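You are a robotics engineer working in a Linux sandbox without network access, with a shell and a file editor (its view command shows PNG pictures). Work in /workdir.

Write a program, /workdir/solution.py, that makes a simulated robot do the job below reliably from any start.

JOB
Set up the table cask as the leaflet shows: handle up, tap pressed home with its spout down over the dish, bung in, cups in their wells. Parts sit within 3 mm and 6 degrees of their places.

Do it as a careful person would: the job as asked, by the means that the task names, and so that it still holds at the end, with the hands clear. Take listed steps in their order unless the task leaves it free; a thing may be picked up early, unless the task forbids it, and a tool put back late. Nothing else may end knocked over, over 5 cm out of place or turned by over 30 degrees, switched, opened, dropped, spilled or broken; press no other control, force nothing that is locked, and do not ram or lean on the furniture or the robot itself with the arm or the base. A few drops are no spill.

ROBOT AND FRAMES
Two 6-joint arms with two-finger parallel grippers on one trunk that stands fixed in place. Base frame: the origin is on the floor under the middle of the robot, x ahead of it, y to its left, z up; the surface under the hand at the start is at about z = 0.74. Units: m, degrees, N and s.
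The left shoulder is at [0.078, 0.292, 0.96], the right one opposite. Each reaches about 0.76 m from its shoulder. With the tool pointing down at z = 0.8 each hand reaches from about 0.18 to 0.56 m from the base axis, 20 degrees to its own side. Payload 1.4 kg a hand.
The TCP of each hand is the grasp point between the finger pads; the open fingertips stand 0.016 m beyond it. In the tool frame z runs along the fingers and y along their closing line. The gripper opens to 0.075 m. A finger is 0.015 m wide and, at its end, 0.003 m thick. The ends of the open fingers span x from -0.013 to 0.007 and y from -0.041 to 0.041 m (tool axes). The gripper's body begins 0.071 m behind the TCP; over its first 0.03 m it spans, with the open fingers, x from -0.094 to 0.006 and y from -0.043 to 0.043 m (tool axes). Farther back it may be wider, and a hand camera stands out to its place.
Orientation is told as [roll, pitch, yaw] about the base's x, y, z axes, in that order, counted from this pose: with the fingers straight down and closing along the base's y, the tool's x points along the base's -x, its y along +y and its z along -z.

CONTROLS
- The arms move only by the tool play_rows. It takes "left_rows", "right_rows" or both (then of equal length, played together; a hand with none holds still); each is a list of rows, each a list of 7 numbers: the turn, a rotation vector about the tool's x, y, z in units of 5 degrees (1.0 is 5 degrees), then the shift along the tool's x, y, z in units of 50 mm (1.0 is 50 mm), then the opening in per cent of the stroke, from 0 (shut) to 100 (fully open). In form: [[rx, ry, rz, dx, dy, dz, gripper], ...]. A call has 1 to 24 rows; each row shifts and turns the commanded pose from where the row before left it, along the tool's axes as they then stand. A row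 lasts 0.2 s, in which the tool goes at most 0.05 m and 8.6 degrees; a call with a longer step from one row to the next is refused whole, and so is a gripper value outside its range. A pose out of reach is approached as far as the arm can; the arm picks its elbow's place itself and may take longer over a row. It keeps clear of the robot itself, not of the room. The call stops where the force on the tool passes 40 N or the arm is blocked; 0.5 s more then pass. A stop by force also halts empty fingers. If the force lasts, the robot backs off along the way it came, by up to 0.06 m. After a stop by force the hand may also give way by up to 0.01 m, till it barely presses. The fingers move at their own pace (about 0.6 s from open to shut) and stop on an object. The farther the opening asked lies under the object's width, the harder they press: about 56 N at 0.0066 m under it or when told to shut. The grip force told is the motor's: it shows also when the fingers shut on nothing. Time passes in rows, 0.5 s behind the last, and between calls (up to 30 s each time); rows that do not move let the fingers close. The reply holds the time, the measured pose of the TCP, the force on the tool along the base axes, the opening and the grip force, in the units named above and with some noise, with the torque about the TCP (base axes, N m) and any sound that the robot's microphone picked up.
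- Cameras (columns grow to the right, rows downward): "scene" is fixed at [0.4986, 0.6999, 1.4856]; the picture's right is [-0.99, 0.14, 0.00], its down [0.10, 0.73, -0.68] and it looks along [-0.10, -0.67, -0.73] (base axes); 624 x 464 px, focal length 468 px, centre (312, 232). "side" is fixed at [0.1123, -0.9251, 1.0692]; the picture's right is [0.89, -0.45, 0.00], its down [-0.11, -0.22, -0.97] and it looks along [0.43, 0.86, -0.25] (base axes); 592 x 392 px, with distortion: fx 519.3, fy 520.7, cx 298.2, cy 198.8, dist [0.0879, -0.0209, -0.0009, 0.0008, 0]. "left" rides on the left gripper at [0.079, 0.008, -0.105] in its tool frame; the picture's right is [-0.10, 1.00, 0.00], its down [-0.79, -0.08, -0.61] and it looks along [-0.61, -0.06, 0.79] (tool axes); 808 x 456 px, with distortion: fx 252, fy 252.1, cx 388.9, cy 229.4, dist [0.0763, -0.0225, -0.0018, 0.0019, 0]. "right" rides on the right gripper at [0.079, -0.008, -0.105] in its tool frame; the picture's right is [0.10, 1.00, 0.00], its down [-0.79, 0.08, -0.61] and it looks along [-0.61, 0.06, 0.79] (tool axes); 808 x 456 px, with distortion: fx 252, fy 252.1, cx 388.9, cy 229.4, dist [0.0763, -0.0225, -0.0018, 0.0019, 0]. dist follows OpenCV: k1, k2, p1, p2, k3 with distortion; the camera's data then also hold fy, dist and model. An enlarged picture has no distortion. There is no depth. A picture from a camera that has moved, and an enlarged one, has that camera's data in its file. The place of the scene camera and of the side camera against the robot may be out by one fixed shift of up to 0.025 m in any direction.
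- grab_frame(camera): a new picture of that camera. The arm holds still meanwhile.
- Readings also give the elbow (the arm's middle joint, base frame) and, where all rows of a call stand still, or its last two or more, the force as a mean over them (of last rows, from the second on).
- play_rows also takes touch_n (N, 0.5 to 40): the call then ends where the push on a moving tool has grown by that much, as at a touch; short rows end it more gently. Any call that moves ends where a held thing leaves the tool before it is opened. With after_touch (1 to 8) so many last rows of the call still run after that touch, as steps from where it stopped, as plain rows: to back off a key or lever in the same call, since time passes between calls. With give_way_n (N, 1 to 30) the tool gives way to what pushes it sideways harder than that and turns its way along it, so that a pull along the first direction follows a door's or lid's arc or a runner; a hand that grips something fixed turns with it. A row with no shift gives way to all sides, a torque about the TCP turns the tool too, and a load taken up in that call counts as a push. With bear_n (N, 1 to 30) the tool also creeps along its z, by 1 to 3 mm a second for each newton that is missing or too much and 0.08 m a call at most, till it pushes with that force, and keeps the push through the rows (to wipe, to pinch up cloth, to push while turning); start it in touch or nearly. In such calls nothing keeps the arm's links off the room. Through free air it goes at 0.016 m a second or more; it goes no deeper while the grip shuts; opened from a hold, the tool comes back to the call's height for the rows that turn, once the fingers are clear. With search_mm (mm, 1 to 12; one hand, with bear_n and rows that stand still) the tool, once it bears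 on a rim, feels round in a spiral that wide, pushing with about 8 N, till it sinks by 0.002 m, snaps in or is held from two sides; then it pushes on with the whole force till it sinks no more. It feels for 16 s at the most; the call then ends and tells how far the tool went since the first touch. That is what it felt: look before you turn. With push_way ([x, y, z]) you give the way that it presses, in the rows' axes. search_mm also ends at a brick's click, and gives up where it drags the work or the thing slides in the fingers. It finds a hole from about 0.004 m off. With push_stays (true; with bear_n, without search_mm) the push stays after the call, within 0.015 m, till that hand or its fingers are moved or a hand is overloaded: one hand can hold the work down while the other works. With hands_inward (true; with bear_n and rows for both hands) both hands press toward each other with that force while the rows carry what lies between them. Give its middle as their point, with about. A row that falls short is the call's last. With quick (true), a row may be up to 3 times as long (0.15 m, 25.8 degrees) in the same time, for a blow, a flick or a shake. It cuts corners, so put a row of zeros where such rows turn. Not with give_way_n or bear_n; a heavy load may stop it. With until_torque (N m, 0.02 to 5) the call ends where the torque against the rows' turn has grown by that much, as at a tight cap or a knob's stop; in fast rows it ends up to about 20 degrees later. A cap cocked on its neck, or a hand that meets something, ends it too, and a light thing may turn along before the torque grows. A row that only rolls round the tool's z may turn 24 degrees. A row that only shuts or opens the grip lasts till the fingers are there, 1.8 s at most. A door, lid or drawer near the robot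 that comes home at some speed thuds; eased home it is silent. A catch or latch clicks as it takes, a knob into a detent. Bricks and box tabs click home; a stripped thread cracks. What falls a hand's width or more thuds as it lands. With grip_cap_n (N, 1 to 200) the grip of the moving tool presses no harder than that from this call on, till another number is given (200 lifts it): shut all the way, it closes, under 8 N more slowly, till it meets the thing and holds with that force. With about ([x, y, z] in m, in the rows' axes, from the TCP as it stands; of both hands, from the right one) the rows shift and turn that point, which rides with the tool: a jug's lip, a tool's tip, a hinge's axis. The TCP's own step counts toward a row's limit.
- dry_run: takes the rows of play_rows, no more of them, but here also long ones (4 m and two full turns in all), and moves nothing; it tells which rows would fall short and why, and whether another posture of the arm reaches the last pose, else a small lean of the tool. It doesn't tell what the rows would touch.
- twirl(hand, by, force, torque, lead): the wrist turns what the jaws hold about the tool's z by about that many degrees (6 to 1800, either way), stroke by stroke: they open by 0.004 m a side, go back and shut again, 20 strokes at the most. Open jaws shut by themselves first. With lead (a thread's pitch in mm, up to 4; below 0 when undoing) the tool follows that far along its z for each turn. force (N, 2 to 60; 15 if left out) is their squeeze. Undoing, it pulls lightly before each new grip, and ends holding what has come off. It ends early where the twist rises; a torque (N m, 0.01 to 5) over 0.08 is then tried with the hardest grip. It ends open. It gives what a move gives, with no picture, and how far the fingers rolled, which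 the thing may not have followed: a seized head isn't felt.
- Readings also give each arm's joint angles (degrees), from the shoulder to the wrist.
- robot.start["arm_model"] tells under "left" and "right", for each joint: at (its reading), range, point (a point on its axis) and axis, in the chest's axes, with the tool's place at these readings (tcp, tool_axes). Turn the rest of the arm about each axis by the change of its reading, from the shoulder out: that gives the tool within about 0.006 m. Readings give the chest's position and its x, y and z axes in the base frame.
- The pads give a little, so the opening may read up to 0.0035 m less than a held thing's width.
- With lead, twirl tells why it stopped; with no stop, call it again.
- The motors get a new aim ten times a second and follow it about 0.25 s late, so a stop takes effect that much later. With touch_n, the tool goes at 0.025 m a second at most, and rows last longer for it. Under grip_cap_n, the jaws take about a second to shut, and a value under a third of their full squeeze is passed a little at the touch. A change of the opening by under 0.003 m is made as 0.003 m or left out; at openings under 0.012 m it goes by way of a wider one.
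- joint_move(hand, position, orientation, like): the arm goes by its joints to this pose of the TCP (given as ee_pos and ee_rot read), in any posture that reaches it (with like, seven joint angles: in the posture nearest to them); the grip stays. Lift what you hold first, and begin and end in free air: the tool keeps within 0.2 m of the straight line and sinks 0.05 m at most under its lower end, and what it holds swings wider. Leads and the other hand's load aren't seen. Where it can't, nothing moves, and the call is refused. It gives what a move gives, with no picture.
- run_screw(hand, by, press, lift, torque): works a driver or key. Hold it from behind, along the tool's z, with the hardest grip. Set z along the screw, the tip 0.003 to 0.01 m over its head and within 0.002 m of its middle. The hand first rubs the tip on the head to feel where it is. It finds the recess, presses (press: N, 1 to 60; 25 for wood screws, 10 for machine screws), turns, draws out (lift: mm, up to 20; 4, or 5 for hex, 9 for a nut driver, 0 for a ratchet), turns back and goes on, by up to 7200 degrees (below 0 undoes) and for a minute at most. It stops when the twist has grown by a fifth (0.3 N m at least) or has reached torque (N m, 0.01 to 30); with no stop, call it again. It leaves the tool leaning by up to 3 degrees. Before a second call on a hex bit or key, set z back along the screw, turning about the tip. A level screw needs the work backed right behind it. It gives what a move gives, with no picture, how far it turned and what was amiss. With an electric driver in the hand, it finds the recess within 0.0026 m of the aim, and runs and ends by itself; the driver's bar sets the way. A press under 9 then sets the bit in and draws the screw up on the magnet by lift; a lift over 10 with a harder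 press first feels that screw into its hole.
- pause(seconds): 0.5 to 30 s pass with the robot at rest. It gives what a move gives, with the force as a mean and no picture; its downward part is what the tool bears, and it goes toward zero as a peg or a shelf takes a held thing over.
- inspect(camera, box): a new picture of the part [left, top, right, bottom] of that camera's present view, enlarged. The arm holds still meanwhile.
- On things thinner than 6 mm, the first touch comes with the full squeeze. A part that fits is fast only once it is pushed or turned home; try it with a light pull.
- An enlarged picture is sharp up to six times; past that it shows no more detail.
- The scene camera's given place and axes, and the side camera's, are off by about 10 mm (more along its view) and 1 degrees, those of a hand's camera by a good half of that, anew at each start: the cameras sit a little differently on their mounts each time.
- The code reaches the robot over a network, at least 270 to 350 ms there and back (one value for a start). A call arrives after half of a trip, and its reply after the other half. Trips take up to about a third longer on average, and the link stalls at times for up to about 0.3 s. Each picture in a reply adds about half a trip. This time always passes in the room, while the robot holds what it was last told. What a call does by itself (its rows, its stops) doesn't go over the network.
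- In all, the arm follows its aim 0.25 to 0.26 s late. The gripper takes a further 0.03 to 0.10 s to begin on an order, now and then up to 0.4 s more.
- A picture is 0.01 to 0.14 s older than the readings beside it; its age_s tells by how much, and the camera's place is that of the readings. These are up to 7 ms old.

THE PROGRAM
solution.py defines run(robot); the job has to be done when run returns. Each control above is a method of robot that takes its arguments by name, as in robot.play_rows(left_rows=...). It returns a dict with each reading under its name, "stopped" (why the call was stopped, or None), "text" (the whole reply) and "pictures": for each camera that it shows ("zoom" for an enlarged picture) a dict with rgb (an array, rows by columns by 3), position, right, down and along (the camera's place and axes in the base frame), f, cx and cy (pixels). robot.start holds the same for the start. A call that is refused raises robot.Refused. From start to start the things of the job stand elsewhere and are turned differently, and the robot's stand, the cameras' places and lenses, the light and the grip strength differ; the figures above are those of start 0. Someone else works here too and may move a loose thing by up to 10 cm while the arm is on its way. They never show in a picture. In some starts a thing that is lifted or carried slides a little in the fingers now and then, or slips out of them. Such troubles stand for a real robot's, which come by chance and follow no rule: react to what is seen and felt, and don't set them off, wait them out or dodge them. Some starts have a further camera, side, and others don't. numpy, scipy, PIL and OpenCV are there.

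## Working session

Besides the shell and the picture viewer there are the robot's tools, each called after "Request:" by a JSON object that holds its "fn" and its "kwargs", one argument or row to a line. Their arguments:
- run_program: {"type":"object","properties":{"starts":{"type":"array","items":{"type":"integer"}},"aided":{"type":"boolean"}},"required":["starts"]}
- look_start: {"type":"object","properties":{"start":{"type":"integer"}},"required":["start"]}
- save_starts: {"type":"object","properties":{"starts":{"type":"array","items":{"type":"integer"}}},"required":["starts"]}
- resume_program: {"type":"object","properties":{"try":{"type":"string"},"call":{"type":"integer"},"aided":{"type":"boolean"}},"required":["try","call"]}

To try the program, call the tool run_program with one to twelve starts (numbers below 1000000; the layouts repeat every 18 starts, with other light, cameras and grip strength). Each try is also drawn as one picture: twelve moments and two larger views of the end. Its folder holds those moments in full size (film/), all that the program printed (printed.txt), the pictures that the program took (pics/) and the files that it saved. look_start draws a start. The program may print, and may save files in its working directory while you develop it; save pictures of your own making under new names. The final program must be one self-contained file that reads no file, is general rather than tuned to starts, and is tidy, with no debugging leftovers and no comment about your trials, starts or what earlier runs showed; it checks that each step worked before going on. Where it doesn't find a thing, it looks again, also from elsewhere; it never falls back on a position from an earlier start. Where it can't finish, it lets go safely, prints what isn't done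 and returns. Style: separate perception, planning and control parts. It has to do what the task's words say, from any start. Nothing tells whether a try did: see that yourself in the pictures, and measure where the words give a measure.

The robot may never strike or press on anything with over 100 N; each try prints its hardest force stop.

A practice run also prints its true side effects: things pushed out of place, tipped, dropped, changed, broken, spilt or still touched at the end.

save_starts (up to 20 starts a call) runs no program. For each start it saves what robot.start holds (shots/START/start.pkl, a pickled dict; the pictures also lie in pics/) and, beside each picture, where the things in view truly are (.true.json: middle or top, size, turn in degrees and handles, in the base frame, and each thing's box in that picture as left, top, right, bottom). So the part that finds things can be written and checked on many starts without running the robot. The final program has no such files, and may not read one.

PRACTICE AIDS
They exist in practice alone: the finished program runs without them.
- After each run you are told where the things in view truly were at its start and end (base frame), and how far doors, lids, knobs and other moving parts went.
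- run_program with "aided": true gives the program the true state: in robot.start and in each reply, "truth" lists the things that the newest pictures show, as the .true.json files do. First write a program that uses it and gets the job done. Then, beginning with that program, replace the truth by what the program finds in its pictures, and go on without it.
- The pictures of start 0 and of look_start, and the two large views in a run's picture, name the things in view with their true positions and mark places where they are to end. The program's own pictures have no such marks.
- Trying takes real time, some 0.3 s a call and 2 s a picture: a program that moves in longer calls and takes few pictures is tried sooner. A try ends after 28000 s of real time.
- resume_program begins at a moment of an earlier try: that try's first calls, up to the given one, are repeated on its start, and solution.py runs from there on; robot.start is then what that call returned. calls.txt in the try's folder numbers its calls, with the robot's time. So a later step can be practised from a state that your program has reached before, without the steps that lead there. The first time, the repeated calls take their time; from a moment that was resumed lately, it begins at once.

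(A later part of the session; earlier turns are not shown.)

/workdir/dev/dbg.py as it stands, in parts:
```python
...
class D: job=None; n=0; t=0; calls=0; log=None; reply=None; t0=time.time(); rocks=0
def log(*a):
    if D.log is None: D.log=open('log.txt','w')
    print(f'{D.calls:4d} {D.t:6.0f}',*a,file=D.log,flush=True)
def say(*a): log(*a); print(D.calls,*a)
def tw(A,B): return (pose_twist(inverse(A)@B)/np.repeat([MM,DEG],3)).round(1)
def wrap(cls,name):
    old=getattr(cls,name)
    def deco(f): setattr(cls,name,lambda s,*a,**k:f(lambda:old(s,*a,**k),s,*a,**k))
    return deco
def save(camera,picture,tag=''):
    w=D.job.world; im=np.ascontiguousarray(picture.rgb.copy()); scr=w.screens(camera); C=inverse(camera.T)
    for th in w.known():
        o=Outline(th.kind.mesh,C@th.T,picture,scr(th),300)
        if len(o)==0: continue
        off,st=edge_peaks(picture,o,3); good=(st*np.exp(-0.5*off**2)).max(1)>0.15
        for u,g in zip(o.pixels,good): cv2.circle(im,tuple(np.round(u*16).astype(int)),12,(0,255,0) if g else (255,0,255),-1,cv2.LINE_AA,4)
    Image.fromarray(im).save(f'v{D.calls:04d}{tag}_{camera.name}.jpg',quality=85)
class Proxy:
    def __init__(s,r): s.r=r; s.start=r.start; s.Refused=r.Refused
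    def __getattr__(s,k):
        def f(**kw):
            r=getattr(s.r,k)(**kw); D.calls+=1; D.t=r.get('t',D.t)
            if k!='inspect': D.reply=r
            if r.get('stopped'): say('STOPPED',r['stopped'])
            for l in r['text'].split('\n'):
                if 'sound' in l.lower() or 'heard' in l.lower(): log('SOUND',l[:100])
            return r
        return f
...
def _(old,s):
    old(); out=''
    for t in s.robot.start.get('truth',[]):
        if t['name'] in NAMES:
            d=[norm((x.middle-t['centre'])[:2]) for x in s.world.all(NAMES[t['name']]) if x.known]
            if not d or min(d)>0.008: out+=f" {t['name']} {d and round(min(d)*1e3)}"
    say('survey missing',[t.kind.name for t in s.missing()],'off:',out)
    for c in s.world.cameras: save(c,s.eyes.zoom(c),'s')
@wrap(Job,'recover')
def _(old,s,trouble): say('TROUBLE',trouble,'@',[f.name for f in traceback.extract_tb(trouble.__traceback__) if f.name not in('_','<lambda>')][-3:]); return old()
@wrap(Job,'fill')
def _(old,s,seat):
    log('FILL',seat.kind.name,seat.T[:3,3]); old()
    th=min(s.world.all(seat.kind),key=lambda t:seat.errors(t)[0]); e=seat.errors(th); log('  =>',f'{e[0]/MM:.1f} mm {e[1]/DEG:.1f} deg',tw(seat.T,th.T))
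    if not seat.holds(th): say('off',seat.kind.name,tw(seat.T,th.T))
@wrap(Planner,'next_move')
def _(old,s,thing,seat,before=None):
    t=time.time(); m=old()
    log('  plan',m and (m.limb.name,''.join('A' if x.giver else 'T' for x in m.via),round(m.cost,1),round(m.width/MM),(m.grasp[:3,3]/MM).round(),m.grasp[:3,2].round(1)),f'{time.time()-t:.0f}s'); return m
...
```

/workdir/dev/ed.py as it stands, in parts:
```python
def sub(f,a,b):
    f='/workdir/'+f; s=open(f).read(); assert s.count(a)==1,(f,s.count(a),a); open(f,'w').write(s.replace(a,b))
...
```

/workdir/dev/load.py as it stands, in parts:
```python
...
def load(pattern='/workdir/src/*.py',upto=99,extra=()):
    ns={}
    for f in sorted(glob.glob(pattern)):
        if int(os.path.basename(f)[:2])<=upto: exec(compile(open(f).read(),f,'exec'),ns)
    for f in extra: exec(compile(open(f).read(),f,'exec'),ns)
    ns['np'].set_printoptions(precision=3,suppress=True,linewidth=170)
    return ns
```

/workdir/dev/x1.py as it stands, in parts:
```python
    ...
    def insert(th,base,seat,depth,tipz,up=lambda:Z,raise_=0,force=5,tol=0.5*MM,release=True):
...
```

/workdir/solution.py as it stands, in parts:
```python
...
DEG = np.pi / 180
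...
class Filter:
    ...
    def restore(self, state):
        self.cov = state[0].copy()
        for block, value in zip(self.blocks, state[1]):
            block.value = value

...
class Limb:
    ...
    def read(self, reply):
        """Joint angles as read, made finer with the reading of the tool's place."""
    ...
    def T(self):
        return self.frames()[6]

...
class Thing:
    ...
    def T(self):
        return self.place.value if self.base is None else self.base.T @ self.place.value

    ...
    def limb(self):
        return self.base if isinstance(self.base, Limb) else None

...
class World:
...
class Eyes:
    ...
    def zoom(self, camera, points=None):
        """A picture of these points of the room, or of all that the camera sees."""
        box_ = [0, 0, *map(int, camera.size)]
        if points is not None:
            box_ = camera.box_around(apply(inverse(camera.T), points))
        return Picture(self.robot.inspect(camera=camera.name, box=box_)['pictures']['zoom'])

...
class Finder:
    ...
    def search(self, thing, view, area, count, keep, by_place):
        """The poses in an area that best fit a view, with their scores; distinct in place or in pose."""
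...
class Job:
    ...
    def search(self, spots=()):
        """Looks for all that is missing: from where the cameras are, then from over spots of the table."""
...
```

```bash
cd /workdir; cat src/60_space.py; cat dev/plantest.py dev/load.py dev/ed.py dev/aid.py build.py
```

```text
# ======================================================================================
# Planning: free space and routes through it
# ======================================================================================

FAR = 35 * MM
ARM_ROOM = 4 * MM
TRAVEL_ROOM = 30 * MM
TABLE_GRAZE = 2 * MM


def solid_gap(solids, poses, points, radii=0):
    """Least distance, up to FAR, of some solids from points or balls given in each of the poses."""
    gaps = np.full(len(poses), FAR)
    radii = np.broadcast_to(radii, len(points))
    middle = points.mean(0)
    centres = poses[:, :3, :3] @ middle + poses[:, :3, 3]
    reach = (norm(points - middle) + radii).max() + FAR
    for solid in solids:
        near = np.flatnonzero(solid.box_distance(centres) < reach)
        if len(near):
            moved = apply(poses[near].astype(np.float32), points.astype(np.float32))
            distance = solid.box_distance(moved) - radii
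            close = distance < np.minimum(gaps[near], FAR)[:, None]
            distance[close] = solid.distance(moved[close]) - np.broadcast_to(radii, close.shape)[close]
            gaps[near] = np.minimum(gaps[near], distance.min(1))
    return gaps


def hand_gap(gap, tools, openings):
    """Least distance of the fingers and the hand's body from what the function gap measures."""
    jaw = np.multiply.outer(openings, Y / 2)
    body = ARM_BALLS[6]
    return np.min([gap(tools, body[:, :3], body[:, 3] + ARM_ROOM)]
                  + [gap(tools @ shift(side * jaw), points) for side, points in FINGER_POINTS.items()], 0)


def body_gap(solids, T):
    """The function that measures distances from some solids at the pose T."""
    return lambda poses, *balls: solid_gap(solids, inverse(T) @ poses, *balls)


@functools.cache
def finger_solids(*openings):
    """Solids that cover the fingers at all of these openings, given in millimetres."""
    return [Solid([np.split(finger_mesh(opening * MM, part).triangles, 2)[side] for opening in openings])
            for part in (FINGER[1:4], FINGER[3:]) for side in (0, 1)]


class Space:
    """What one arm may run into: the table, the things, the trunk, itself and the other arm.

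    other_q and jaws, if given, stand for the other arm's joint angles and for its openings.
    """

    def __init__(self, world, limb, without=(), other_q=None, jaws=None):
        self.limb = limb
        other = world.other(limb)
        frames = other.frames(other_q)
        jaws = np.round(np.array(jaws or [other.opening]) / MM)
        self.gaps = [body_gap(finger_solids(*jaws), frames[6]), body_gap(TRUNK.solids, np.eye(4))]
        self.gaps += [body_gap(thing.kind.solids, thing.T) for thing in world.known()
                      if not any(map(thing.goes_with, (limb, *without)))]
        self.other = ball_centres(frames)

    def gap(self, poses, points, radii=0):
        heights = poses[:, 2, :3] @ points.T + poses[:, 2, 3:] - radii
        gaps = [heights.min(1) - TABLE_Z + TABLE_GRAZE] + [gap(poses, points, radii) for gap in self.gaps]
        gaps = np.min(gaps, 0)
        reach = (norm(points) + radii).max() + BALL_RADII + FAR
        near = norm(poses[:, None, :3, 3] - self.other) < reach
        for j in np.flatnonzero(near.any(0)):
            k = near[:, j]
            centres = np.einsum('nij,ni->nj', poses[k, :3, :3], self.other[j] - poses[k, :3, 3])
            apart = cdist(centres, points) - radii - BALL_RADII[j] - ARM_ROOM
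            gaps[k] = np.minimum(gaps[k], apart.min(1))
        return gaps

    def clearance(self, q, openings, load=None):
        """Least distance of the arm from anything, for a stack of joint angles.

        load are the points, in the tool's frame, of what the hand carries.
        """
        frames = self.limb.frames(q)
        gaps = [hand_gap(self.gap, frames[:, 6], openings)]
        for link in (2, 3, 4):
            balls = ARM_BALLS[link]
            gaps.append(self.gap(frames[:, link], balls[:, :3], balls[:, 3] + ARM_ROOM))
        centres = ball_centres(frames)
        hand, upper = BALL_LINKS == 6, BALL_LINKS < 3
        apart = norm(centres[:, hand, None] - centres[:, None, upper])
        gaps.append(4 * (apart - BALL_RADII[hand, None] - BALL_RADII[upper]).min((1, 2)))
        if load is not None:
            gaps.append(self.gap(frames[:, 6], load))
        return np.min(gaps, 0)


JOINT_REACH = np.array([0.5, 0.5, 0.4, 0.25, 0.2, 0.14])


def joint_distance(a, b):
    """About how far the hand's farthest point goes between two sets of joint angles."""
    return norm((a - b) * JOINT_REACH)


def route(space, start, goal, opening, load, rng):
    """Joint angles that lead from start to goal well clear of everything, or None."""
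    ends = np.array([start, goal])
    end_gaps = space.clearance(ends, opening, load)

    def free(q):
        near_ends = (end_gaps - 2 * MM + 0.12 * joint_distance(q[:, None], ends)).min(1)
        return space.clearance(q, opening, load) > np.minimum(near_ends, room)

    def open_between(a, b):
        return free(np.linspace(a, b, 3 + int(joint_distance(a, b) / (14 * MM)))[1:-1]).all()

    for count, noise, room in ((60, 0.5, TRAVEL_ROOM), (150, 1, 20 * MM), (400, 1.5, 12 * MM)):
        share = np.clip(rng.uniform(-0.5, 1.5, (count, 1)), 0, 1)
        tools = space.limb.frames(start + share * (goal - start))[:, 6]
        inward = unit(space.limb.root[:3, 3] - tools[:, :3, 3]) * [1, 1, 0]
        size = rng.uniform(0.1, 1, (count, 1))
        tools[:, :3, 3] += size * (0.2 * Z + inward * rng.uniform(0, 0.15, (count, 1)))
        q = space.limb.solve(tools) + size * noise * rng.normal(size=(count, 6)) * 15 * DEG
        q = q[space.limb.margin(q) > 0]
        nodes = np.r_[ends, q[free(q)]]
        lengths = joint_distance(nodes[:, None], nodes) + 0.03
        lengths *= 1 + noise * lengths
        checked = set()
        while len(checked) < 2 * count:
            before = dijkstra(lengths, indices=1, return_predecessors=True)[1]
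            if before[0] < 0:
                break
            chain = [0]
            while chain[-1] != 1:
                chain.append(before[chain[-1]])
            for a, b in zip(chain, chain[1:]):
                if (a, b) not in checked:
                    checked.add((a, b))
                    if not open_between(nodes[a], nodes[b]):
                        lengths[a, b] = lengths[b, a] = np.inf
                        break
            else:
                return nodes[chain]
    return None
import sys,time; sys.path.insert(0,'/workdir/dev')
from load import *
globals().update(load(upto=69,extra=['/workdir/dev/aid.py']))
rng=np.random.default_rng(1)
def setq(l,q): l.torques=own_weight(link_frames(q)); l.aim=l.reading=q-l.error(l.torques)
full=sys.argv[1]=='full'
for n in map(int,sys.argv[2:]):
    st,tr=load_start(n); w=World(st); aid_world(w,tr,lambda th,G,t:(th.kind is TAP and [pickle.load(open(f'/workdir/shots/{n}/tap.pkl','rb'))] or [None])[0] if th.kind is TAP and n not in (12,16) else G[rng.integers(len(G))],n); P=Planner(w); TW=Towing(w,P); seats=leaflet_steps(w)
    for l in w.limbs: setq(l,P.park(l))
    out=f'== {n}'
    for base,mk in ((w.one(PLINTH),lambda:TW.plinth_tasks(seats,seats)),(w.one(RACK),TW.rack_tasks)):
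        t=time.time(); tasks=mk(); a=[TW.strain(base,base.T,k) for k in tasks]; r=TW.plan(base,base.T,tasks)
        f=lambda a:' '.join(f'{x:.0f}' for x in a)
        out+=f' | {base.kind.name[:6]} [{f(a)}]'
        if r:
            h,m=r; T=m.goal@inverse(h.T)@base.T; d=T[:2,3]-base.T[:2,3]; out+=f' tow {(d/MM).round()} {yaw_of(inverse(base.T)@T)/DEG:.0f} {m.limb.name[0]} c{m.cost:.0f} w{m.width/MM:.0f} crowd {TW.crowding(base,T):.0f}'; base.put(T,1,1)
            out+=f' -> [{f([TW.strain(base,base.T,k) for k in tasks])}]'
        out+=f' {time.time()-t:.0f}s'
    print(out,flush=True)
    if not full: continue
    out='    '; used=set()
    for th in P.shut_in(seats):
        t=time.time(); m=P.move_aside(th); out+=f' FETCH {th.kind.name} '+('NONE' if m is None else f'{m.limb.name[0]}{m.cost:.0f} w{m.width/MM:.0f} {m.goal[:2,3].round(2)}')+f'({time.time()-t:.0f}s)'
        if m: th.put(m.goal,1,1)
    for seat in seats:
        t=time.time(); thing=min([x for x in w.all(seat.kind) if x not in used],key=lambda x:x.T[0,3] if seat.kind is SADDLE else norm(x.middle-seat.T[:3,3])); used.add(thing)
        m=P.next_move(thing,seat); out+=f' {thing.kind.name[:3]}:'+('NONE' if m is None else f"{m.limb.name[0]}{''.join('A' if s.giver else 'T' for s in m.via)}{m.cost:.0f}")+f'({time.time()-t:.0f}s)'
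        thing.mount(seat.base,seat.place,1,1)
    print(out,flush=True)
import glob,sys,pickle,json,os
def load(pattern='/workdir/src/*.py',upto=99,extra=()):
    ns={}
    for f in sorted(glob.glob(pattern)):
        if int(os.path.basename(f)[:2])<=upto: exec(compile(open(f).read(),f,'exec'),ns)
    for f in extra: exec(compile(open(f).read(),f,'exec'),ns)
    ns['np'].set_printoptions(precision=3,suppress=True,linewidth=170)
    return ns
def sub(f,a,b):
    f='/workdir/'+f; s=open(f).read(); assert s.count(a)==1,(f,s.count(a),a); open(f,'w').write(s.replace(a,b))
def cut(f,a,b,new):
    "replace from the start of a up to the start of b (or the end of the file)"
    f='/workdir/'+f; s=open(f).read(); assert s.count(a)==1,(f,s.count(a),a); i=s.index(a); j=s.index(b,i) if b else len(s); open(f,'w').write(s[:i]+new+s[j:])
NAMES={'cask plinth':PLINTH,'cask saddle':SADDLE,'table cask':CASK,'wooden bung':BUNG,'drip dish':DISH,'tasting cup':CUP,'brass tap':TAP,'tap block':BLOCK,'saddle rack':RACK}
np.set_printoptions(precision=3,suppress=True,linewidth=170)
def truth_poses(t):
    k=NAMES[t['name']]; c=np.array(t['centre']); T=shift(c[0],c[1],TABLE_Z)@spin(Z,t['yaw']*DEG)
    if k is SADDLE: return [shift(0,0,0.017)@T]
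    if k is CASK: return [T@shift(0,-0.019,0)]
    if k is BUNG and t['tilt']>135: return [T@BUNG.rests[1]]
    if k is BUNG and t['tilt']>45 or k is TAP:
        return [shift(c[0],c[1],TABLE_Z)@spin(Z,a*DEG)@shift(-apply(r,k.middle)*[1,1,0])@r for a in range(0,360,15) for r in (k.rests[:2] if k is TAP else k.rests[2:])]
    return [T]
LEAF={0:(.814,-.176,0),1:(.807,.056,-2),2:(0.799,-0.075,0),3:(.801,-.045,4),4:(.81,.12,0),5:(.804,-.151,3),6:(.805,.262,-1),7:(.80,.093,-3),8:(.809,-.04,0),9:(.805,.109,-3),10:(.812,.105,-1),11:(.796,.133,-1),12:(.766,.236,0),13:(.781,-.026,6),14:(.80,.08,0),15:(.784,.065,-6),16:(.814,.151,-1),17:(.786,.097,-1)}
def aid_world(world,truth,choose=None,n=None):
    used=set()
    for t in truth:
        if t['name'] not in NAMES: continue
        k=NAMES[t['name']]; thing=[x for x in world.all(k) if x not in used][0]; used.add(thing)
        G=truth_poses(t); thing.put(G[0] if len(G)==1 else choose(thing,G,t),(1,1,0.3),(0.2,0.2,1))
    if not world.one(RACK).known:
        a,b=[s.T for s in world.all(SADDLE)]; T=a.copy(); T[:3,3]=(a[:3,3]+b[:3,3])/2; T[2,3]=TABLE_Z; world.one(RACK).put(T,(1,1,.3),(.2,.2,1))
    for s in world.all(SADDLE): s.set_on(world.one(RACK))
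    x,y,a=LEAF[n or 0]; world.one(LEAFLET).put(shift(x,y,TABLE_Z)@spin(Z,a*DEG)@shift(-0.095,0,0),5,1)
def load_start(n):
    import pickle,json,glob
    st=pickle.load(open(f'/workdir/shots/{n}/start.pkl','rb')); truth={}
    for f in glob.glob(f'/workdir/shots/{n}/pics/*.true.json'):
        for t in json.load(open(f))['things']: truth[(t['name'],tuple(t['centre']))]=t
    return st,list(truth.values())
_aid=aid_world
def aid_world(world,truth,choose=None,n=None):
    _aid(world,truth,choose,n); t=world.one(TAP)
    if t.known: t.put(shift(0,0,TABLE_Z+9*MM-t.T[2,3])@t.T,1,1)
"""python build.py [extra files...]: writes solution.py from src/ and the extras."""
import glob,sys
parts=[open(f).read().strip('\n') for f in sorted(glob.glob('/workdir/src/*.py'))+sys.argv[1:]]
open('/workdir/solution.py','w').write('\n\n\n'.join(parts)+'\n')
```

```bash
cd /workdir; cat > /tmp/e.py <<'EOF'
import sys; sys.path.insert(0,'/workdir/dev')
from ed import *
sub('dev/dbg.py',"class Proxy:","""def dump(tag=''):
    import pickle
    w=D.job.world; ix=lambda b:None if b is None else ('L',w.limbs.index(b)) if isinstance(b,Limb) else ('T',w.things.index(b))
    pickle.dump(dict(f=w.filter.save(),things=[(ix(t.base),t.known) for t in w.things],limbs=[(l.aim,l.reading,l.torques,l.opening) for l in w.limbs],homes={w.things.index(k):v for k,v in D.job.homes.items()},
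        seats=[(s.place) for s in D.job.seats]),open(f'w{D.calls:04d}{tag}.pkl','wb'))
class Proxy:""")
sub('dev/dbg.py',"log('FILL',seat.kind.name,seat.T[:3,3]); old()","log('FILL',seat.kind.name,seat.T[:3,3]); dump(); old()")
sub('dev/dbg.py',"def _(old,s,trouble): say(","def _(old,s,trouble): dump('t'); say(")
sub('dev/dbg.py',"    for c in s.world.cameras: save(c,s.eyes.zoom(c),'s')\n","""    for c in s.world.cameras: save(c,s.eyes.zoom(c),'s')
    dump('s')
@wrap(Job,'fetch')
def _(old,s,thing): log('FETCH',thing.kind.name,thing.middle); old(); log('  fetched',thing.middle)
@wrap(Hands,'put_down')
def _(old,s,thing,move,by_sight=True): old(); log('  put down',thing.kind.name,'air' if move.in_air else 'table',tw(move.goal,thing.T))
@wrap(Arm,'follow')
def _(old,s,*a,**k):
    old(); d=(s.limb.aim-s.limb.reading)/DEG
    if abs(d).max()>4: log('    lag',s.limb.name,d.round(1),(s.limb.reading/DEG).round())
""")
open('/workdir/dev/aid.py','a').write('''
def load_dump(run,name):
    import pickle,re
    n=int(re.search(r'start(\\d+)',run).group(1)); st=pickle.load(open(f'/workdir/shots/{n%18}/start.pkl','rb')); d=pickle.load(open(f'/workdir/runs/{run}/{name}.pkl','rb'))
    st=dict(st); pics=dict(st['pictures'])
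    side=len(d['f'][1])>27
    if side: pics['side']=pics.get('side',pics['scene'])
    else: pics.pop('side',None)
    st['pictures']=pics; w=World(st); w.filter.restore(d['f'])
    for t,(b,k) in zip(w.things,d['things']):
        t.known=k; t.base=None if b is None else (w.limbs if b[0]=='L' else w.things)[b[1]]
        if t.limb: t.limb.held=t
    for l,v in zip(w.limbs,d['limbs']): l.aim,l.reading,l.torques,l.opening=v
    return w,d
''')
EOF
python /tmp/e.py; python build.py dev/dbg.py; python -c "import ast;ast.parse(open('solution.py').read())"; wc solution.py
```

```text
  3143  17264 147054 solution.py
```

Request:
{"fn": "run_program", "kwargs": {
  "starts": [0,1,2,3,4,5],
  "aided": true
}}

```text
start 0: the program ran to its end; ended at 2055 s after 891 calls; force stops 0; side effects: none; picture: runs/020_start0/film.png
truly, at the start (base frame, m): cask plinth middle [0.5, -0.04, 0.752], turned -90.0 degrees; cask saddle middle [0.578, 0.169, 0.789], turned -83.0 degrees; cask saddle middle [0.637, 0.176, 0.789], turned -83.0 degrees; table cask middle [0.612, -0.276, 0.816], turned -94.0 degrees; wooden bung middle [0.541, 0.124, 0.754], turned -147.0 degrees; drip dish middle [0.556, 0.39, 0.751], turned -104.0 degrees; tasting cup middle [0.327, 0.01, 0.763], turned -10.0 degrees; tasting cup middle [0.373, -0.283, 0.763], turned -23.0 degrees; tasting cup middle [0.472, -0.268, 0.763], turned 157.0 degrees; tasting cup middle [0.532, -0.481, 0.763], turned 13.0 degrees; brass tap middle [0.333, 0.154, 0.749], turned 134.0 degrees; tap block middle [0.474, 0.193, 0.75], turned -105.0 degrees; saddle rack middle [0.608, 0.173, 0.748], turned -83.0 degrees
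truly, at the end (base frame, m): cask plinth middle [0.5, -0.04, 0.752], turned -90.0 degrees; cask saddle middle [0.581, -0.04, 0.796], turned -90.0 degrees; cask saddle middle [0.493, -0.04, 0.796], turned -90.0 degrees; table cask middle [0.535, -0.04, 0.882], turned -91.0 degrees; wooden bung middle [0.541, 0.124, 0.754], turned -147.0 degrees; drip dish middle [0.426, -0.041, 0.764], turned -154.0 degrees; tasting cup middle [0.549, 0.059, 0.776], turned -24.0 degrees; tasting cup middle [0.459, -0.138, 0.776], turned 22.0 degrees; tasting cup middle [0.549, -0.138, 0.776], turned -139.0 degrees; tasting cup middle [0.46, 0.057, 0.776], turned 31.0 degrees; brass tap middle [0.426, -0.055, 0.782], turned -79.0 degrees
truly, parts that move: sixth red game bead slides from 0 (shut) to 228 (open) mm: 0 at the start, 0 to 0 on the way, 0 at the end
he arm was blocked; the commanded pose is now the measured one
434 STOPPED stopped in row 14 (right hand): the arm was blocked; the commanded pose is now the measured one
438 STOPPED stopped in row 15 (right hand): the arm was blocked; the commanded pose is now the measured one
442 STOPPED stopped in row 16 (right hand): the arm was blocked; the commanded pose is now the measured one
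446 STOPPED stopped in row 17 (right hand): the arm was blocked; the commanded pose is now the measured one
450 STOPPED stopped in row 9 (right hand): the arm was blocked; the commanded pose is now the measured one
454 STOPPED stopped in row 9 (right hand): the arm was blocked; the commanded pose is now the measured one
458 STOPPED stopped in row 9 (right hand): the arm was blocked; the commanded pose is now the measured one
462 STOPPED stopped in row 9 (right hand): the arm was blocked; the commanded pose is now the measured one
466 STOPPED stopped in row 8 (right hand): the arm was blocked; the commanded pose is now the measured one
470 STOPPED stopped in row 8 (right hand): the arm was blocked; the commanded pose is now the measured one
474 STOPPED stopped in row 9 (right hand): the arm was blocked; the commanded pose is now the measured one
478 STOPPED stopped in row 8 (right hand): the arm was blocked; the commanded pose is now the measured one
482 STOPPED stopped in row 8 (right hand): the arm was blocked; the commanded pose is now the measured one
486 STOPPED stopped in row 9 (right hand): the arm was blocked; the commanded pose is now the measured one
506 TROUBLE the tap is not where it was @ ['fill', 'run', 'see']
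645 TROUBLE no way to bring the saddle @ ['attempt', 'fill']
645 TROUBLE no way to bring the saddle @ ['attempt', 'fill']
645 TROUBLE no way to bring the saddle @ ['attempt', 'fill']
645 TROUBLE no way to bring the saddle @ ['attempt', 'fill']
645 TROUBLE no way to bring the saddle @ ['attempt', 'fill']
645 TROUBLE no way to bring the saddle @ ['attempt', 'fill']
645 TROUBLE no way to bring the saddle @ ['attempt', 'fill']
645 TROUBLE no way to bring the saddle @ ['attempt', 'fill']
645 TROUBLE no way to bring the saddle @ ['attempt', 'fill']
645 TROUBLE no way to bring the saddle @ ['attempt', 'fill']
889 TROUBLE the arm did not follow @ ['look_out', 'travel', 'follow']
Not in place: saddle, cask, tap, bung
891 errors sad 3.8/5.6 sad 0.4/0.3 dis 1.6/0.2 cas 6.0/1.9 tap 1.7/3.2 bun 244.1/178.4 cup 0.7/0.2 cup 1.4/0.1 cup 1.0/0.1 cup 1.0/0.0 t 2055 real 3155

start 1: the program ran to its end; ended at 1750 s after 716 calls; force stops 0; side effects: none; picture: runs/020_start1/film.png
truly, at the start (base frame, m): cask plinth middle [0.506, 0.059, 0.752], turned -88.0 degrees; cask saddle middle [0.555, 0.277, 0.789], turned -93.0 degrees; cask saddle middle [0.615, 0.274, 0.789], turned -93.0 degrees; table cask middle [0.371, -0.192, 0.816], turned -93.0 degrees; wooden bung middle [0.657, 0.1, 0.754], turned 144.0 degrees; drip dish middle [0.718, 0.419, 0.751], turned 99.0 degrees; tasting cup middle [0.492, -0.292, 0.763], turned -71.0 degrees; tasting cup middle [0.584, -0.369, 0.763], turned -28.0 degrees; tasting cup middle [0.528, -0.212, 0.763], turned 127.0 degrees; tasting cup middle [0.627, -0.152, 0.763], turned -132.0 degrees; brass tap middle [0.323, 0.215, 0.749], turned -69.0 degrees; tap block middle [0.45, 0.28, 0.75], turned -90.0 degrees
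truly, at the end (base frame, m): cask plinth middle [0.506, 0.059, 0.752], turned -88.0 degrees; cask saddle middle [0.584, 0.062, 0.796], turned 92.0 degrees; cask saddle middle [0.498, 0.058, 0.796], turned 92.0 degrees; table cask middle [0.534, 0.06, 0.883], turned -88.0 degrees; wooden bung middle [0.578, 0.062, 0.93], turned 149.0 degrees; drip dish middle [0.432, 0.056, 0.764], turned 55.0 degrees; tasting cup middle [0.468, -0.041, 0.776], turned -5.0 degrees; tasting cup middle [0.462, 0.156, 0.776], turned -18.0 degrees; tasting cup middle [0.553, 0.159, 0.776], turned 119.0 degrees; tasting cup middle [0.559, -0.037, 0.776], turned -98.0 degrees; brass tap middle [0.443, 0.056, 0.843], turned -88.0 degrees
truly, parts that move: fifth cream game bead slides from 0 (shut) to 228 (open) mm: 0 at the start, 0 to 0 on the way, 0 at the end; fourth cream game bead slides from 0 (shut) to 228 (open) mm: 0 at the start, 0 to 0 on the way, 0 at the end
41 survey missing [] off: 
68 towed saddle rack [ 25.5  28.2 -12. ] got [ 23.8  24.8 -11.5]
172 TROUBLE the saddle has slid in the fingers @ ['run', 'approach', 'check_grip']
409 STOPPED stopped in row 12 (left hand): the arm was blocked; the commanded pose is now the measured one
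413 STOPPED stopped in row 15 (left hand): the arm was blocked; the commanded pose is now the measured one
417 STOPPED stopped in row 15 (left hand): the arm was blocked; the commanded pose is now the measured one
421 STOPPED stopped in row 16 (left hand): the arm was blocked; the commanded pose is now the measured one
425 STOPPED stopped in row 17 (left hand): the arm was blocked; the commanded pose is now the measured one
429 STOPPED stopped in row 9 (left hand): the arm was blocked; the commanded pose is now the measured one
433 STOPPED stopped in row 9 (left hand): the arm was blocked; the commanded pose is now the measured one
501 STOPPED stopped in row 21 (left hand): the arm was blocked (hand on something outside); the commanded pose is now the measured one
The cask is set up.
716 errors sad 0.9/0.7 sad 0.5/0.2 dis 1.5/0.1 cas 0.7/0.8 tap 0.2/0.4 bun 0.4/0.3 cup 0.6/0.8 cup 1.6/1.7 cup 0.9/0.2 cup 0.7/0.0 t 1750 real 2381

start 2: the program ran to its end; ended at 3650 s after 1030 calls; force stops 0; side effects: cask tap is still touched; picture: runs/020_start2/film.png
truly, at the start (base frame, m): cask plinth middle [0.475, -0.004, 0.752], turned -89.0 degrees; cask saddle middle [0.613, 0.218, 0.789], turned -91.0 degrees; cask saddle middle [0.672, 0.216, 0.789], turned -91.0 degrees; table cask middle [0.576, -0.275, 0.816], turned 95.0 degrees; wooden bung middle [0.53, 0.199, 0.754], turned -88.0 degrees; drip dish middle [0.591, 0.381, 0.751], turned -110.0 degrees; tasting cup middle [0.31, -0.344, 0.763], turned 157.0 degrees; tasting cup middle [0.569, -0.394, 0.763], turned -133.0 degrees; tasting cup middle [0.396, -0.329, 0.763], turned -109.0 degrees; tasting cup middle [0.414, -0.24, 0.763], turned -106.0 degrees; brass tap middle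 [0.483, 0.415, 0.749], turned 22.0 degrees; tap block middle [0.45, 0.23, 0.75], turned -90.0 degrees; saddle rack middle [0.643, 0.217, 0.748], turned -91.0 degrees
truly, at the end (base frame, m): cask plinth middle [0.475, -0.004, 0.752], turned -89.0 degrees; cask saddle middle [0.553, -0.059, 0.815], turned -124.0 degrees; cask saddle middle [0.468, -0.005, 0.796], turned -90.0 degrees; table cask middle [0.433, -0.253, 0.794], turned -92.0 degrees; wooden bung middle [0.539, 0.152, 0.751], turned 83.0 degrees; drip dish middle [0.402, -0.004, 0.764], turned -171.0 degrees; tasting cup middle [0.31, -0.344, 0.763], turned 157.0 degrees; tasting cup middle [0.569, -0.394, 0.763], turned -133.0 degrees; tasting cup middle [0.395, -0.343, 0.763], turned -120.0 degrees; tasting cup middle [0.36, -0.301, 0.763], turned 13.0 degrees; brass tap middle [0.118, -0.498, 1.034], turned -153.0 degrees
'empty_hands']
820 TROUBLE no room for the tap @ ['attempt', 'fill', 'empty_hands']
822 TROUBLE no room for the tap @ ['attempt', 'fill', 'empty_hands']
824 TROUBLE no room for the tap @ ['attempt', 'fill', 'empty_hands']
826 TROUBLE no room for the tap @ ['attempt', 'fill', 'empty_hands']
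828 TROUBLE no room for the tap @ ['attempt', 'fill', 'empty_hands']
830 TROUBLE no room for the tap @ ['attempt', 'fill', 'empty_hands']
832 TROUBLE no room for the tap @ ['attempt', 'fill', 'empty_hands']
834 TROUBLE no room for the tap @ ['attempt', 'fill', 'empty_hands']
836 TROUBLE no room for the tap @ ['attempt', 'fill', 'empty_hands']
838 TROUBLE no room for the tap @ ['attempt', 'fill', 'empty_hands']
840 TROUBLE no room for the tap @ ['attempt', 'fill', 'empty_hands']
842 TROUBLE no room for the tap @ ['attempt', 'fill', 'empty_hands']
844 TROUBLE no room for the tap @ ['attempt', 'fill', 'empty_hands']
846 TROUBLE no room for the tap @ ['attempt', 'fill', 'empty_hands']
848 TROUBLE no room for the tap @ ['attempt', 'fill', 'empty_hands']
850 TROUBLE no room for the tap @ ['attempt', 'fill', 'empty_hands']
852 TROUBLE no room for the tap @ ['attempt', 'fill', 'empty_hands']
854 TROUBLE no room for the tap @ ['attempt', 'fill', 'empty_hands']
856 TROUBLE no room for the tap @ ['attempt', 'fill', 'empty_hands']
858 TROUBLE no room for the tap @ ['attempt', 'fill', 'empty_hands']
860 TROUBLE no room for the tap @ ['attempt', 'fill', 'empty_hands']
862 TROUBLE no room for the tap @ ['attempt', 'fill', 'empty_hands']
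864 TROUBLE no room for the tap @ ['attempt', 'fill', 'empty_hands']
866 TROUBLE no room for the tap @ ['attempt', 'fill', 'empty_hands']
868 TROUBLE no room for the tap @ ['attempt', 'fill', 'empty_hands']
870 TROUBLE no room for the tap @ ['attempt', 'fill', 'empty_hands']
872 TROUBLE no room for the tap @ ['attempt', 'fill', 'empty_hands']
874 TROUBLE no room for the tap @ ['attempt', 'fill', 'empty_hands']
876 TROUBLE no room for the tap @ ['attempt', 'fill', 'empty_hands']
878 TROUBLE no room for the tap @ ['attempt', 'empty_hands']
891 TROUBLE the saddle is not where it was @ ['attempt', 'review', 'see']
1003 TROUBLE no room for the tap @ ['attempt', 'empty_hands']
1015 TROUBLE no room for the tap @ ['attempt', 'empty_hands']
Not in place: saddle, cask, tap, bung, cup, cup, cup, cup
1030 errors sad 4.0/6.4 sad 0.5/0.3 dis 1.5/0.1 cas 273.6/178.2 tap 557.1/93.4 bun 470.2/85.1 cup 179.0/0.2 cup 352.7/0.2 cup 140.1/0.2 cup 334.6/0.2 t 3650 real 6692

start 3: the program ran to its end; ended at 1879 s after 852 calls; force stops 0; side effects: none; picture: runs/020_start3/film.png
truly, at the start (base frame, m): cask plinth middle [0.556, -0.056, 0.752], turned -87.0 degrees; cask saddle middle [0.528, 0.23, 0.789], turned -83.0 degrees; cask saddle middle [0.588, 0.238, 0.789], turned -83.0 degrees; table cask middle [0.513, -0.279, 0.816], turned -89.0 degrees; wooden bung middle [0.403, 0.31, 0.754], turned -130.0 degrees; drip dish middle [0.308, 0.125, 0.751], turned -149.0 degrees; tasting cup middle [0.306, -0.052, 0.763], turned -44.0 degrees; tasting cup middle [0.391, -0.094, 0.763], turned 152.0 degrees; tasting cup middle [0.619, -0.455, 0.763], turned -151.0 degrees; tasting cup middle [0.342, -0.36, 0.763], turned -163.0 degrees; brass tap middle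 [0.464, 0.417, 0.749], turned 33.0 degrees; tap block middle [0.45, 0.18, 0.75], turned -90.0 degrees; saddle rack middle [0.558, 0.234, 0.748], turned -83.0 degrees
truly, at the end (base frame, m): cask plinth middle [0.559, -0.07, 0.752], turned -79.0 degrees; cask saddle middle [0.639, -0.055, 0.796], turned -79.0 degrees; cask saddle middle [0.553, -0.072, 0.796], turned -79.0 degrees; table cask middle [0.599, -0.059, 0.883], turned -80.0 degrees; wooden bung middle [0.403, 0.31, 0.754], turned -130.0 degrees; drip dish middle [0.487, -0.085, 0.764], turned 180.0 degrees; tasting cup middle [0.59, 0.036, 0.776], turned 4.0 degrees; tasting cup middle [0.626, -0.158, 0.776], turned 147.0 degrees; tasting cup middle [0.502, 0.019, 0.776], turned -113.0 degrees; tasting cup middle [0.538, -0.174, 0.776], turned -57.0 degrees; brass tap middle [0.512, -0.084, 0.836], turned -80.0 degrees
truly, parts that move: sixth cream game bead slides from 0 (shut) to 228 (open) mm: 0 at the start, 0 to 0 on the way, 0 at the end
TOPPED stopped in row 8 (left hand): the arm was blocked; the commanded pose is now the measured one
540 STOPPED stopped in row 13 (left hand): the arm was blocked; the commanded pose is now the measured one
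543 STOPPED stopped in row 15 (left hand): the arm was blocked; the commanded pose is now the measured one
546 STOPPED stopped in row 16 (left hand): the arm was blocked; the commanded pose is now the measured one
549 STOPPED stopped in row 9 (left hand): the arm was blocked; the commanded pose is now the measured one
552 STOPPED stopped in row 8 (left hand): the arm was blocked; the commanded pose is now the measured one
555 STOPPED stopped in row 8 (left hand): the arm was blocked; the commanded pose is now the measured one
558 STOPPED stopped in row 9 (left hand): the arm was blocked; the commanded pose is now the measured one
561 STOPPED stopped in row 9 (left hand): the arm was blocked; the commanded pose is now the measured one
564 STOPPED stopped in row 8 (left hand): the arm was blocked; the commanded pose is now the measured one
567 STOPPED stopped in row 8 (left hand): the arm was blocked; the commanded pose is now the measured one
570 STOPPED stopped in row 8 (left hand): the arm was blocked; the commanded pose is now the measured one
573 STOPPED stopped in row 9 (left hand): the arm was blocked; the commanded pose is now the measured one
576 STOPPED stopped in row 9 (left hand): the arm was blocked; the commanded pose is now the measured one
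579 STOPPED stopped in row 8 (left hand): the arm was blocked; the commanded pose is now the measured one
595 off tap [ 0.3 -0.   2.7  3.7 -0.9 -2.3]
595 TROUBLE no way to bring the saddle @ ['attempt', 'fill']
595 TROUBLE no way to bring the saddle @ ['attempt', 'fill']
595 TROUBLE no way to bring the saddle @ ['attempt', 'fill']
595 TROUBLE no way to bring the saddle @ ['attempt', 'fill']
595 TROUBLE no way to bring the saddle @ ['attempt', 'fill']
595 TROUBLE no way to bring the saddle @ ['attempt', 'fill']
595 TROUBLE no way to bring the saddle @ ['attempt', 'fill']
595 TROUBLE no way to bring the saddle @ ['attempt', 'fill']
595 TROUBLE no way to bring the saddle @ ['attempt', 'fill']
595 TROUBLE no way to bring the saddle @ ['attempt', 'fill']
595 TROUBLE no way to bring the saddle @ ['attempt', 'fill']
Not in place: saddle, dish, cask, tap, bung
852 errors sad 4.6/7.2 sad 0.9/0.1 dis 3.2/0.2 cas 12.8/11.1 tap 2.9/4.6 bun 460.0/11.1 cup 1.2/0.1 cup 0.7/0.3 cup 0.9/0.1 cup 1.1/0.3 t 1878 real 3268

start 4: the program ran to its end; ended at 1402 s after 657 calls; force stops 0; side effects: none; picture: runs/020_start4/film.png
truly, at the start (base frame, m): cask plinth middle [0.475, 0.111, 0.752], turned -88.0 degrees; cask saddle middle [0.546, 0.322, 0.789], turned -88.0 degrees; cask saddle middle [0.606, 0.324, 0.789], turned -88.0 degrees; table cask middle [0.487, -0.355, 0.816], turned -170.0 degrees; wooden bung middle [0.662, 0.451, 0.754], turned 48.0 degrees; drip dish middle [0.371, 0.382, 0.751], turned -53.0 degrees; tasting cup middle [0.53, -0.2, 0.763], turned -94.0 degrees; tasting cup middle [0.276, -0.125, 0.763], turned -11.0 degrees; tasting cup middle [0.438, -0.175, 0.763], turned 110.0 degrees; tasting cup middle [0.623, -0.1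, 0.763], turned 138.0 degrees; brass tap middle [0.653, 0.116, 0.749], turned -8.0 degrees; tap block middle [0.45, 0.33, 0.75], turned -90.0 degrees; saddle rack middle [0.576, 0.323, 0.748], turned -88.0 degrees
truly, at the end (base frame, m): cask plinth middle [0.475, 0.111, 0.752], turned -88.0 degrees; cask saddle middle [0.551, 0.113, 0.796], turned 91.0 degrees; cask saddle middle [0.467, 0.111, 0.796], turned 92.0 degrees; table cask middle [0.485, -0.355, 0.816], turned -173.0 degrees; wooden bung middle [0.662, 0.451, 0.754], turned 48.0 degrees; drip dish middle [0.401, 0.109, 0.764], turned -139.0 degrees; tasting cup middle [0.431, 0.207, 0.776], turned -73.0 degrees; tasting cup middle [0.437, 0.012, 0.776], turned 51.0 degrees; tasting cup middle [0.521, 0.21, 0.776], turned 143.0 degrees; tasting cup middle [0.526, 0.014, 0.776], turned 157.0 degrees; brass tap middle [0.405, -0.087, 0.749], turned -28.0 degrees
44 survey missing [] off:  table cask 21
75 towed saddle rack [  0.8  19.  -12. ] got [  0.5  17.5 -11.3]
86 STOPPED stopped in row 7 (left hand): the held thing left the tool; the commanded pose is now the measured one
86 TROUBLE stopped in row 7 (left hand): the held thing left the tool; the commanded pose is now the measured one @ ['glide', 'follow', 'play']
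271 TROUBLE the jaws missed the cask @ ['fill', 'pick', 'grasp']
286 TROUBLE the jaws missed the cask @ ['fill', 'pick', 'grasp']
301 TROUBLE the jaws missed the cask @ ['fill', 'pick', 'grasp']
315 TROUBLE the jaws missed the cask @ ['fill', 'pick', 'grasp']
328 TROUBLE the jaws missed the cask @ ['fill', 'pick', 'grasp']
343 TROUBLE the jaws missed the cask @ ['fill', 'pick', 'grasp']
347 TROUBLE no way there @ ['pick', 'grasp', 'travel']
358 TROUBLE the jaws missed the cask @ ['fill', 'pick', 'grasp']
371 TROUBLE the jaws missed the cask @ ['fill', 'pick', 'grasp']
384 TROUBLE the jaws missed the cask @ ['fill', 'pick', 'grasp']
397 TROUBLE the jaws missed the cask @ ['fill', 'pick', 'grasp']
411 TROUBLE the jaws missed the cask @ ['fill', 'pick', 'grasp']
Not in place: cask, tap, bung
657 errors sad 0.6/0.1 sad 0.5/0.2 dis 1.1/0.2 cas 465.9/151.2 tap 297.7/116.3 bun 863.4/89.9 cup 1.1/0.1 cup 0.7/0.0 cup 0.9/0.2 cup 0.8/0.2 t 1402 real 1731

start 5: the program ran to its end; ended at 5695 s after 2517 calls; force stops 0; side effects: none; picture: runs/020_start5/film.png
truly, at the start (base frame, m): cask plinth middle [0.524, -0.149, 0.752], turned -95.0 degrees; cask saddle middle [0.559, 0.093, 0.789], turned -79.0 degrees; cask saddle middle [0.618, 0.104, 0.789], turned -79.0 degrees; table cask middle [0.599, -0.372, 0.816], turned -79.0 degrees; wooden bung middle [0.546, 0.274, 0.754], turned -76.0 degrees; drip dish middle [0.414, 0.23, 0.751], turned -144.0 degrees; tasting cup middle [0.253, -0.24, 0.763], turned 108.0 degrees; tasting cup middle [0.723, -0.444, 0.763], turned 83.0 degrees; tasting cup middle [0.356, -0.174, 0.763], turned -158.0 degrees; tasting cup middle [0.366, -0.564, 0.763], turned -83.0 degrees; brass tap middle [0.33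, 0.136, 0.749], turned 64.0 degrees; tap block middle [0.45, 0.08, 0.75], turned -90.0 degrees; saddle rack middle [0.588, 0.098, 0.748], turned -79.0 degrees
truly, at the end (base frame, m): cask plinth middle [0.524, -0.149, 0.752], turned -95.0 degrees; cask saddle middle [0.601, -0.155, 0.796], turned 85.0 degrees; cask saddle middle [0.516, -0.148, 0.796], turned -95.0 degrees; table cask middle [0.551, -0.151, 0.883], turned -95.0 degrees; wooden bung middle [0.594, -0.154, 0.93], turned -101.0 degrees; drip dish middle [0.45, -0.142, 0.764], turned -143.0 degrees; tasting cup middle [0.492, -0.047, 0.776], turned 136.0 degrees; tasting cup middle [0.565, -0.251, 0.776], turned 169.0 degrees; tasting cup middle [0.581, -0.054, 0.776], turned -140.0 degrees; tasting cup middle [0.476, -0.243, 0.776], turned -54.0 degrees; brass tap middle [0.63, -0.076, 0.773], turned -52.0 degrees
truly, parts that move: fourth red game bead slides from 0 (shut) to 228 (open) mm: 0 at the start, 0 to 0 on the way, 0 at the end
78 survey missing [] off:  cask saddle 8 wooden bung 9 tasting cup 9
164 TROUBLE the saddle has slid in the fingers @ ['run', 'enter', 'check_grip']
340 TROUBLE the cask has slid in the fingers @ ['fill', 'put_down', 'check_grip']
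417 TROUBLE the jaws missed the tap @ ['fill', 'pick', 'grasp']
434 STOPPED stopped in row 6 (right hand): the held thing left the tool; the commanded pose is now the measured one
434 TROUBLE stopped in row 6 (right hand): the held thing left the tool; the commanded pose is now the measured one @ ['glide', 'follow', 'play']
540 STOPPED stopped in row 24 (left hand): the held thing left the tool; the commanded pose is now the measured one
540 TROUBLE stopped in row 24 (left hand): the held thing left the tool; the commanded pose is now the measured one @ ['travel', 'follow', 'play']
821 TROUBLE no tap in sight @ ['attempt', 'fill']
963 TROUBLE no tap in sight @ ['attempt', 'fill']
1099 TROUBLE no tap in sight @ ['attempt', 'fill']
1235 TROUBLE no tap in sight @ ['attempt', 'fill']
1375 TROUBLE no tap in sight @ ['attempt', 'fill']
1509 TROUBLE no tap in sight @ ['attempt', 'fill']
1649 TROUBLE no tap in sight @ ['attempt', 'fill']
1788 TROUBLE no tap in sight @ ['attempt', 'fill']
1922 TROUBLE no tap in sight @ ['attempt', 'fill']
1964 TROUBLE the jaws missed the bung @ ['fill', 'pick', 'grasp']
1979 TROUBLE the jaws missed the bung @ ['fill', 'pick', 'grasp']
1988 TROUBLE the bung is not where it was @ ['pick', 'grasp', 'see']
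2184 STOPPED stopped in row 21 (left hand): the arm was blocked; the commanded pose is now the measured one
2189 STOPPED stopped in row 21 (left hand): the arm was blocked; the commanded pose is now the measured one
2219 TROUBLE the cup has slid in the fingers @ ['run', 'approach', 'check_grip']
2263 TROUBLE the jaws missed the cup @ ['fill', 'pick', 'grasp']
2372 TROUBLE the cup is not where it was @ ['pick', 'grasp', 'see']
2430 TROUBLE the jaws missed the cup @ ['fill', 'pick', 'grasp']
Not in place: tap
2517 errors sad 0.9/0.1 sad 0.4/0.1 dis 1.0/0.1 cas 1.7/0.6 tap 197.1/88.8 bun 0.5/0.6 cup 0.8/0.2 cup 0.4/0.6 cup 0.7/0.2 cup 0.7/0.2 t 5695 real 6112
```

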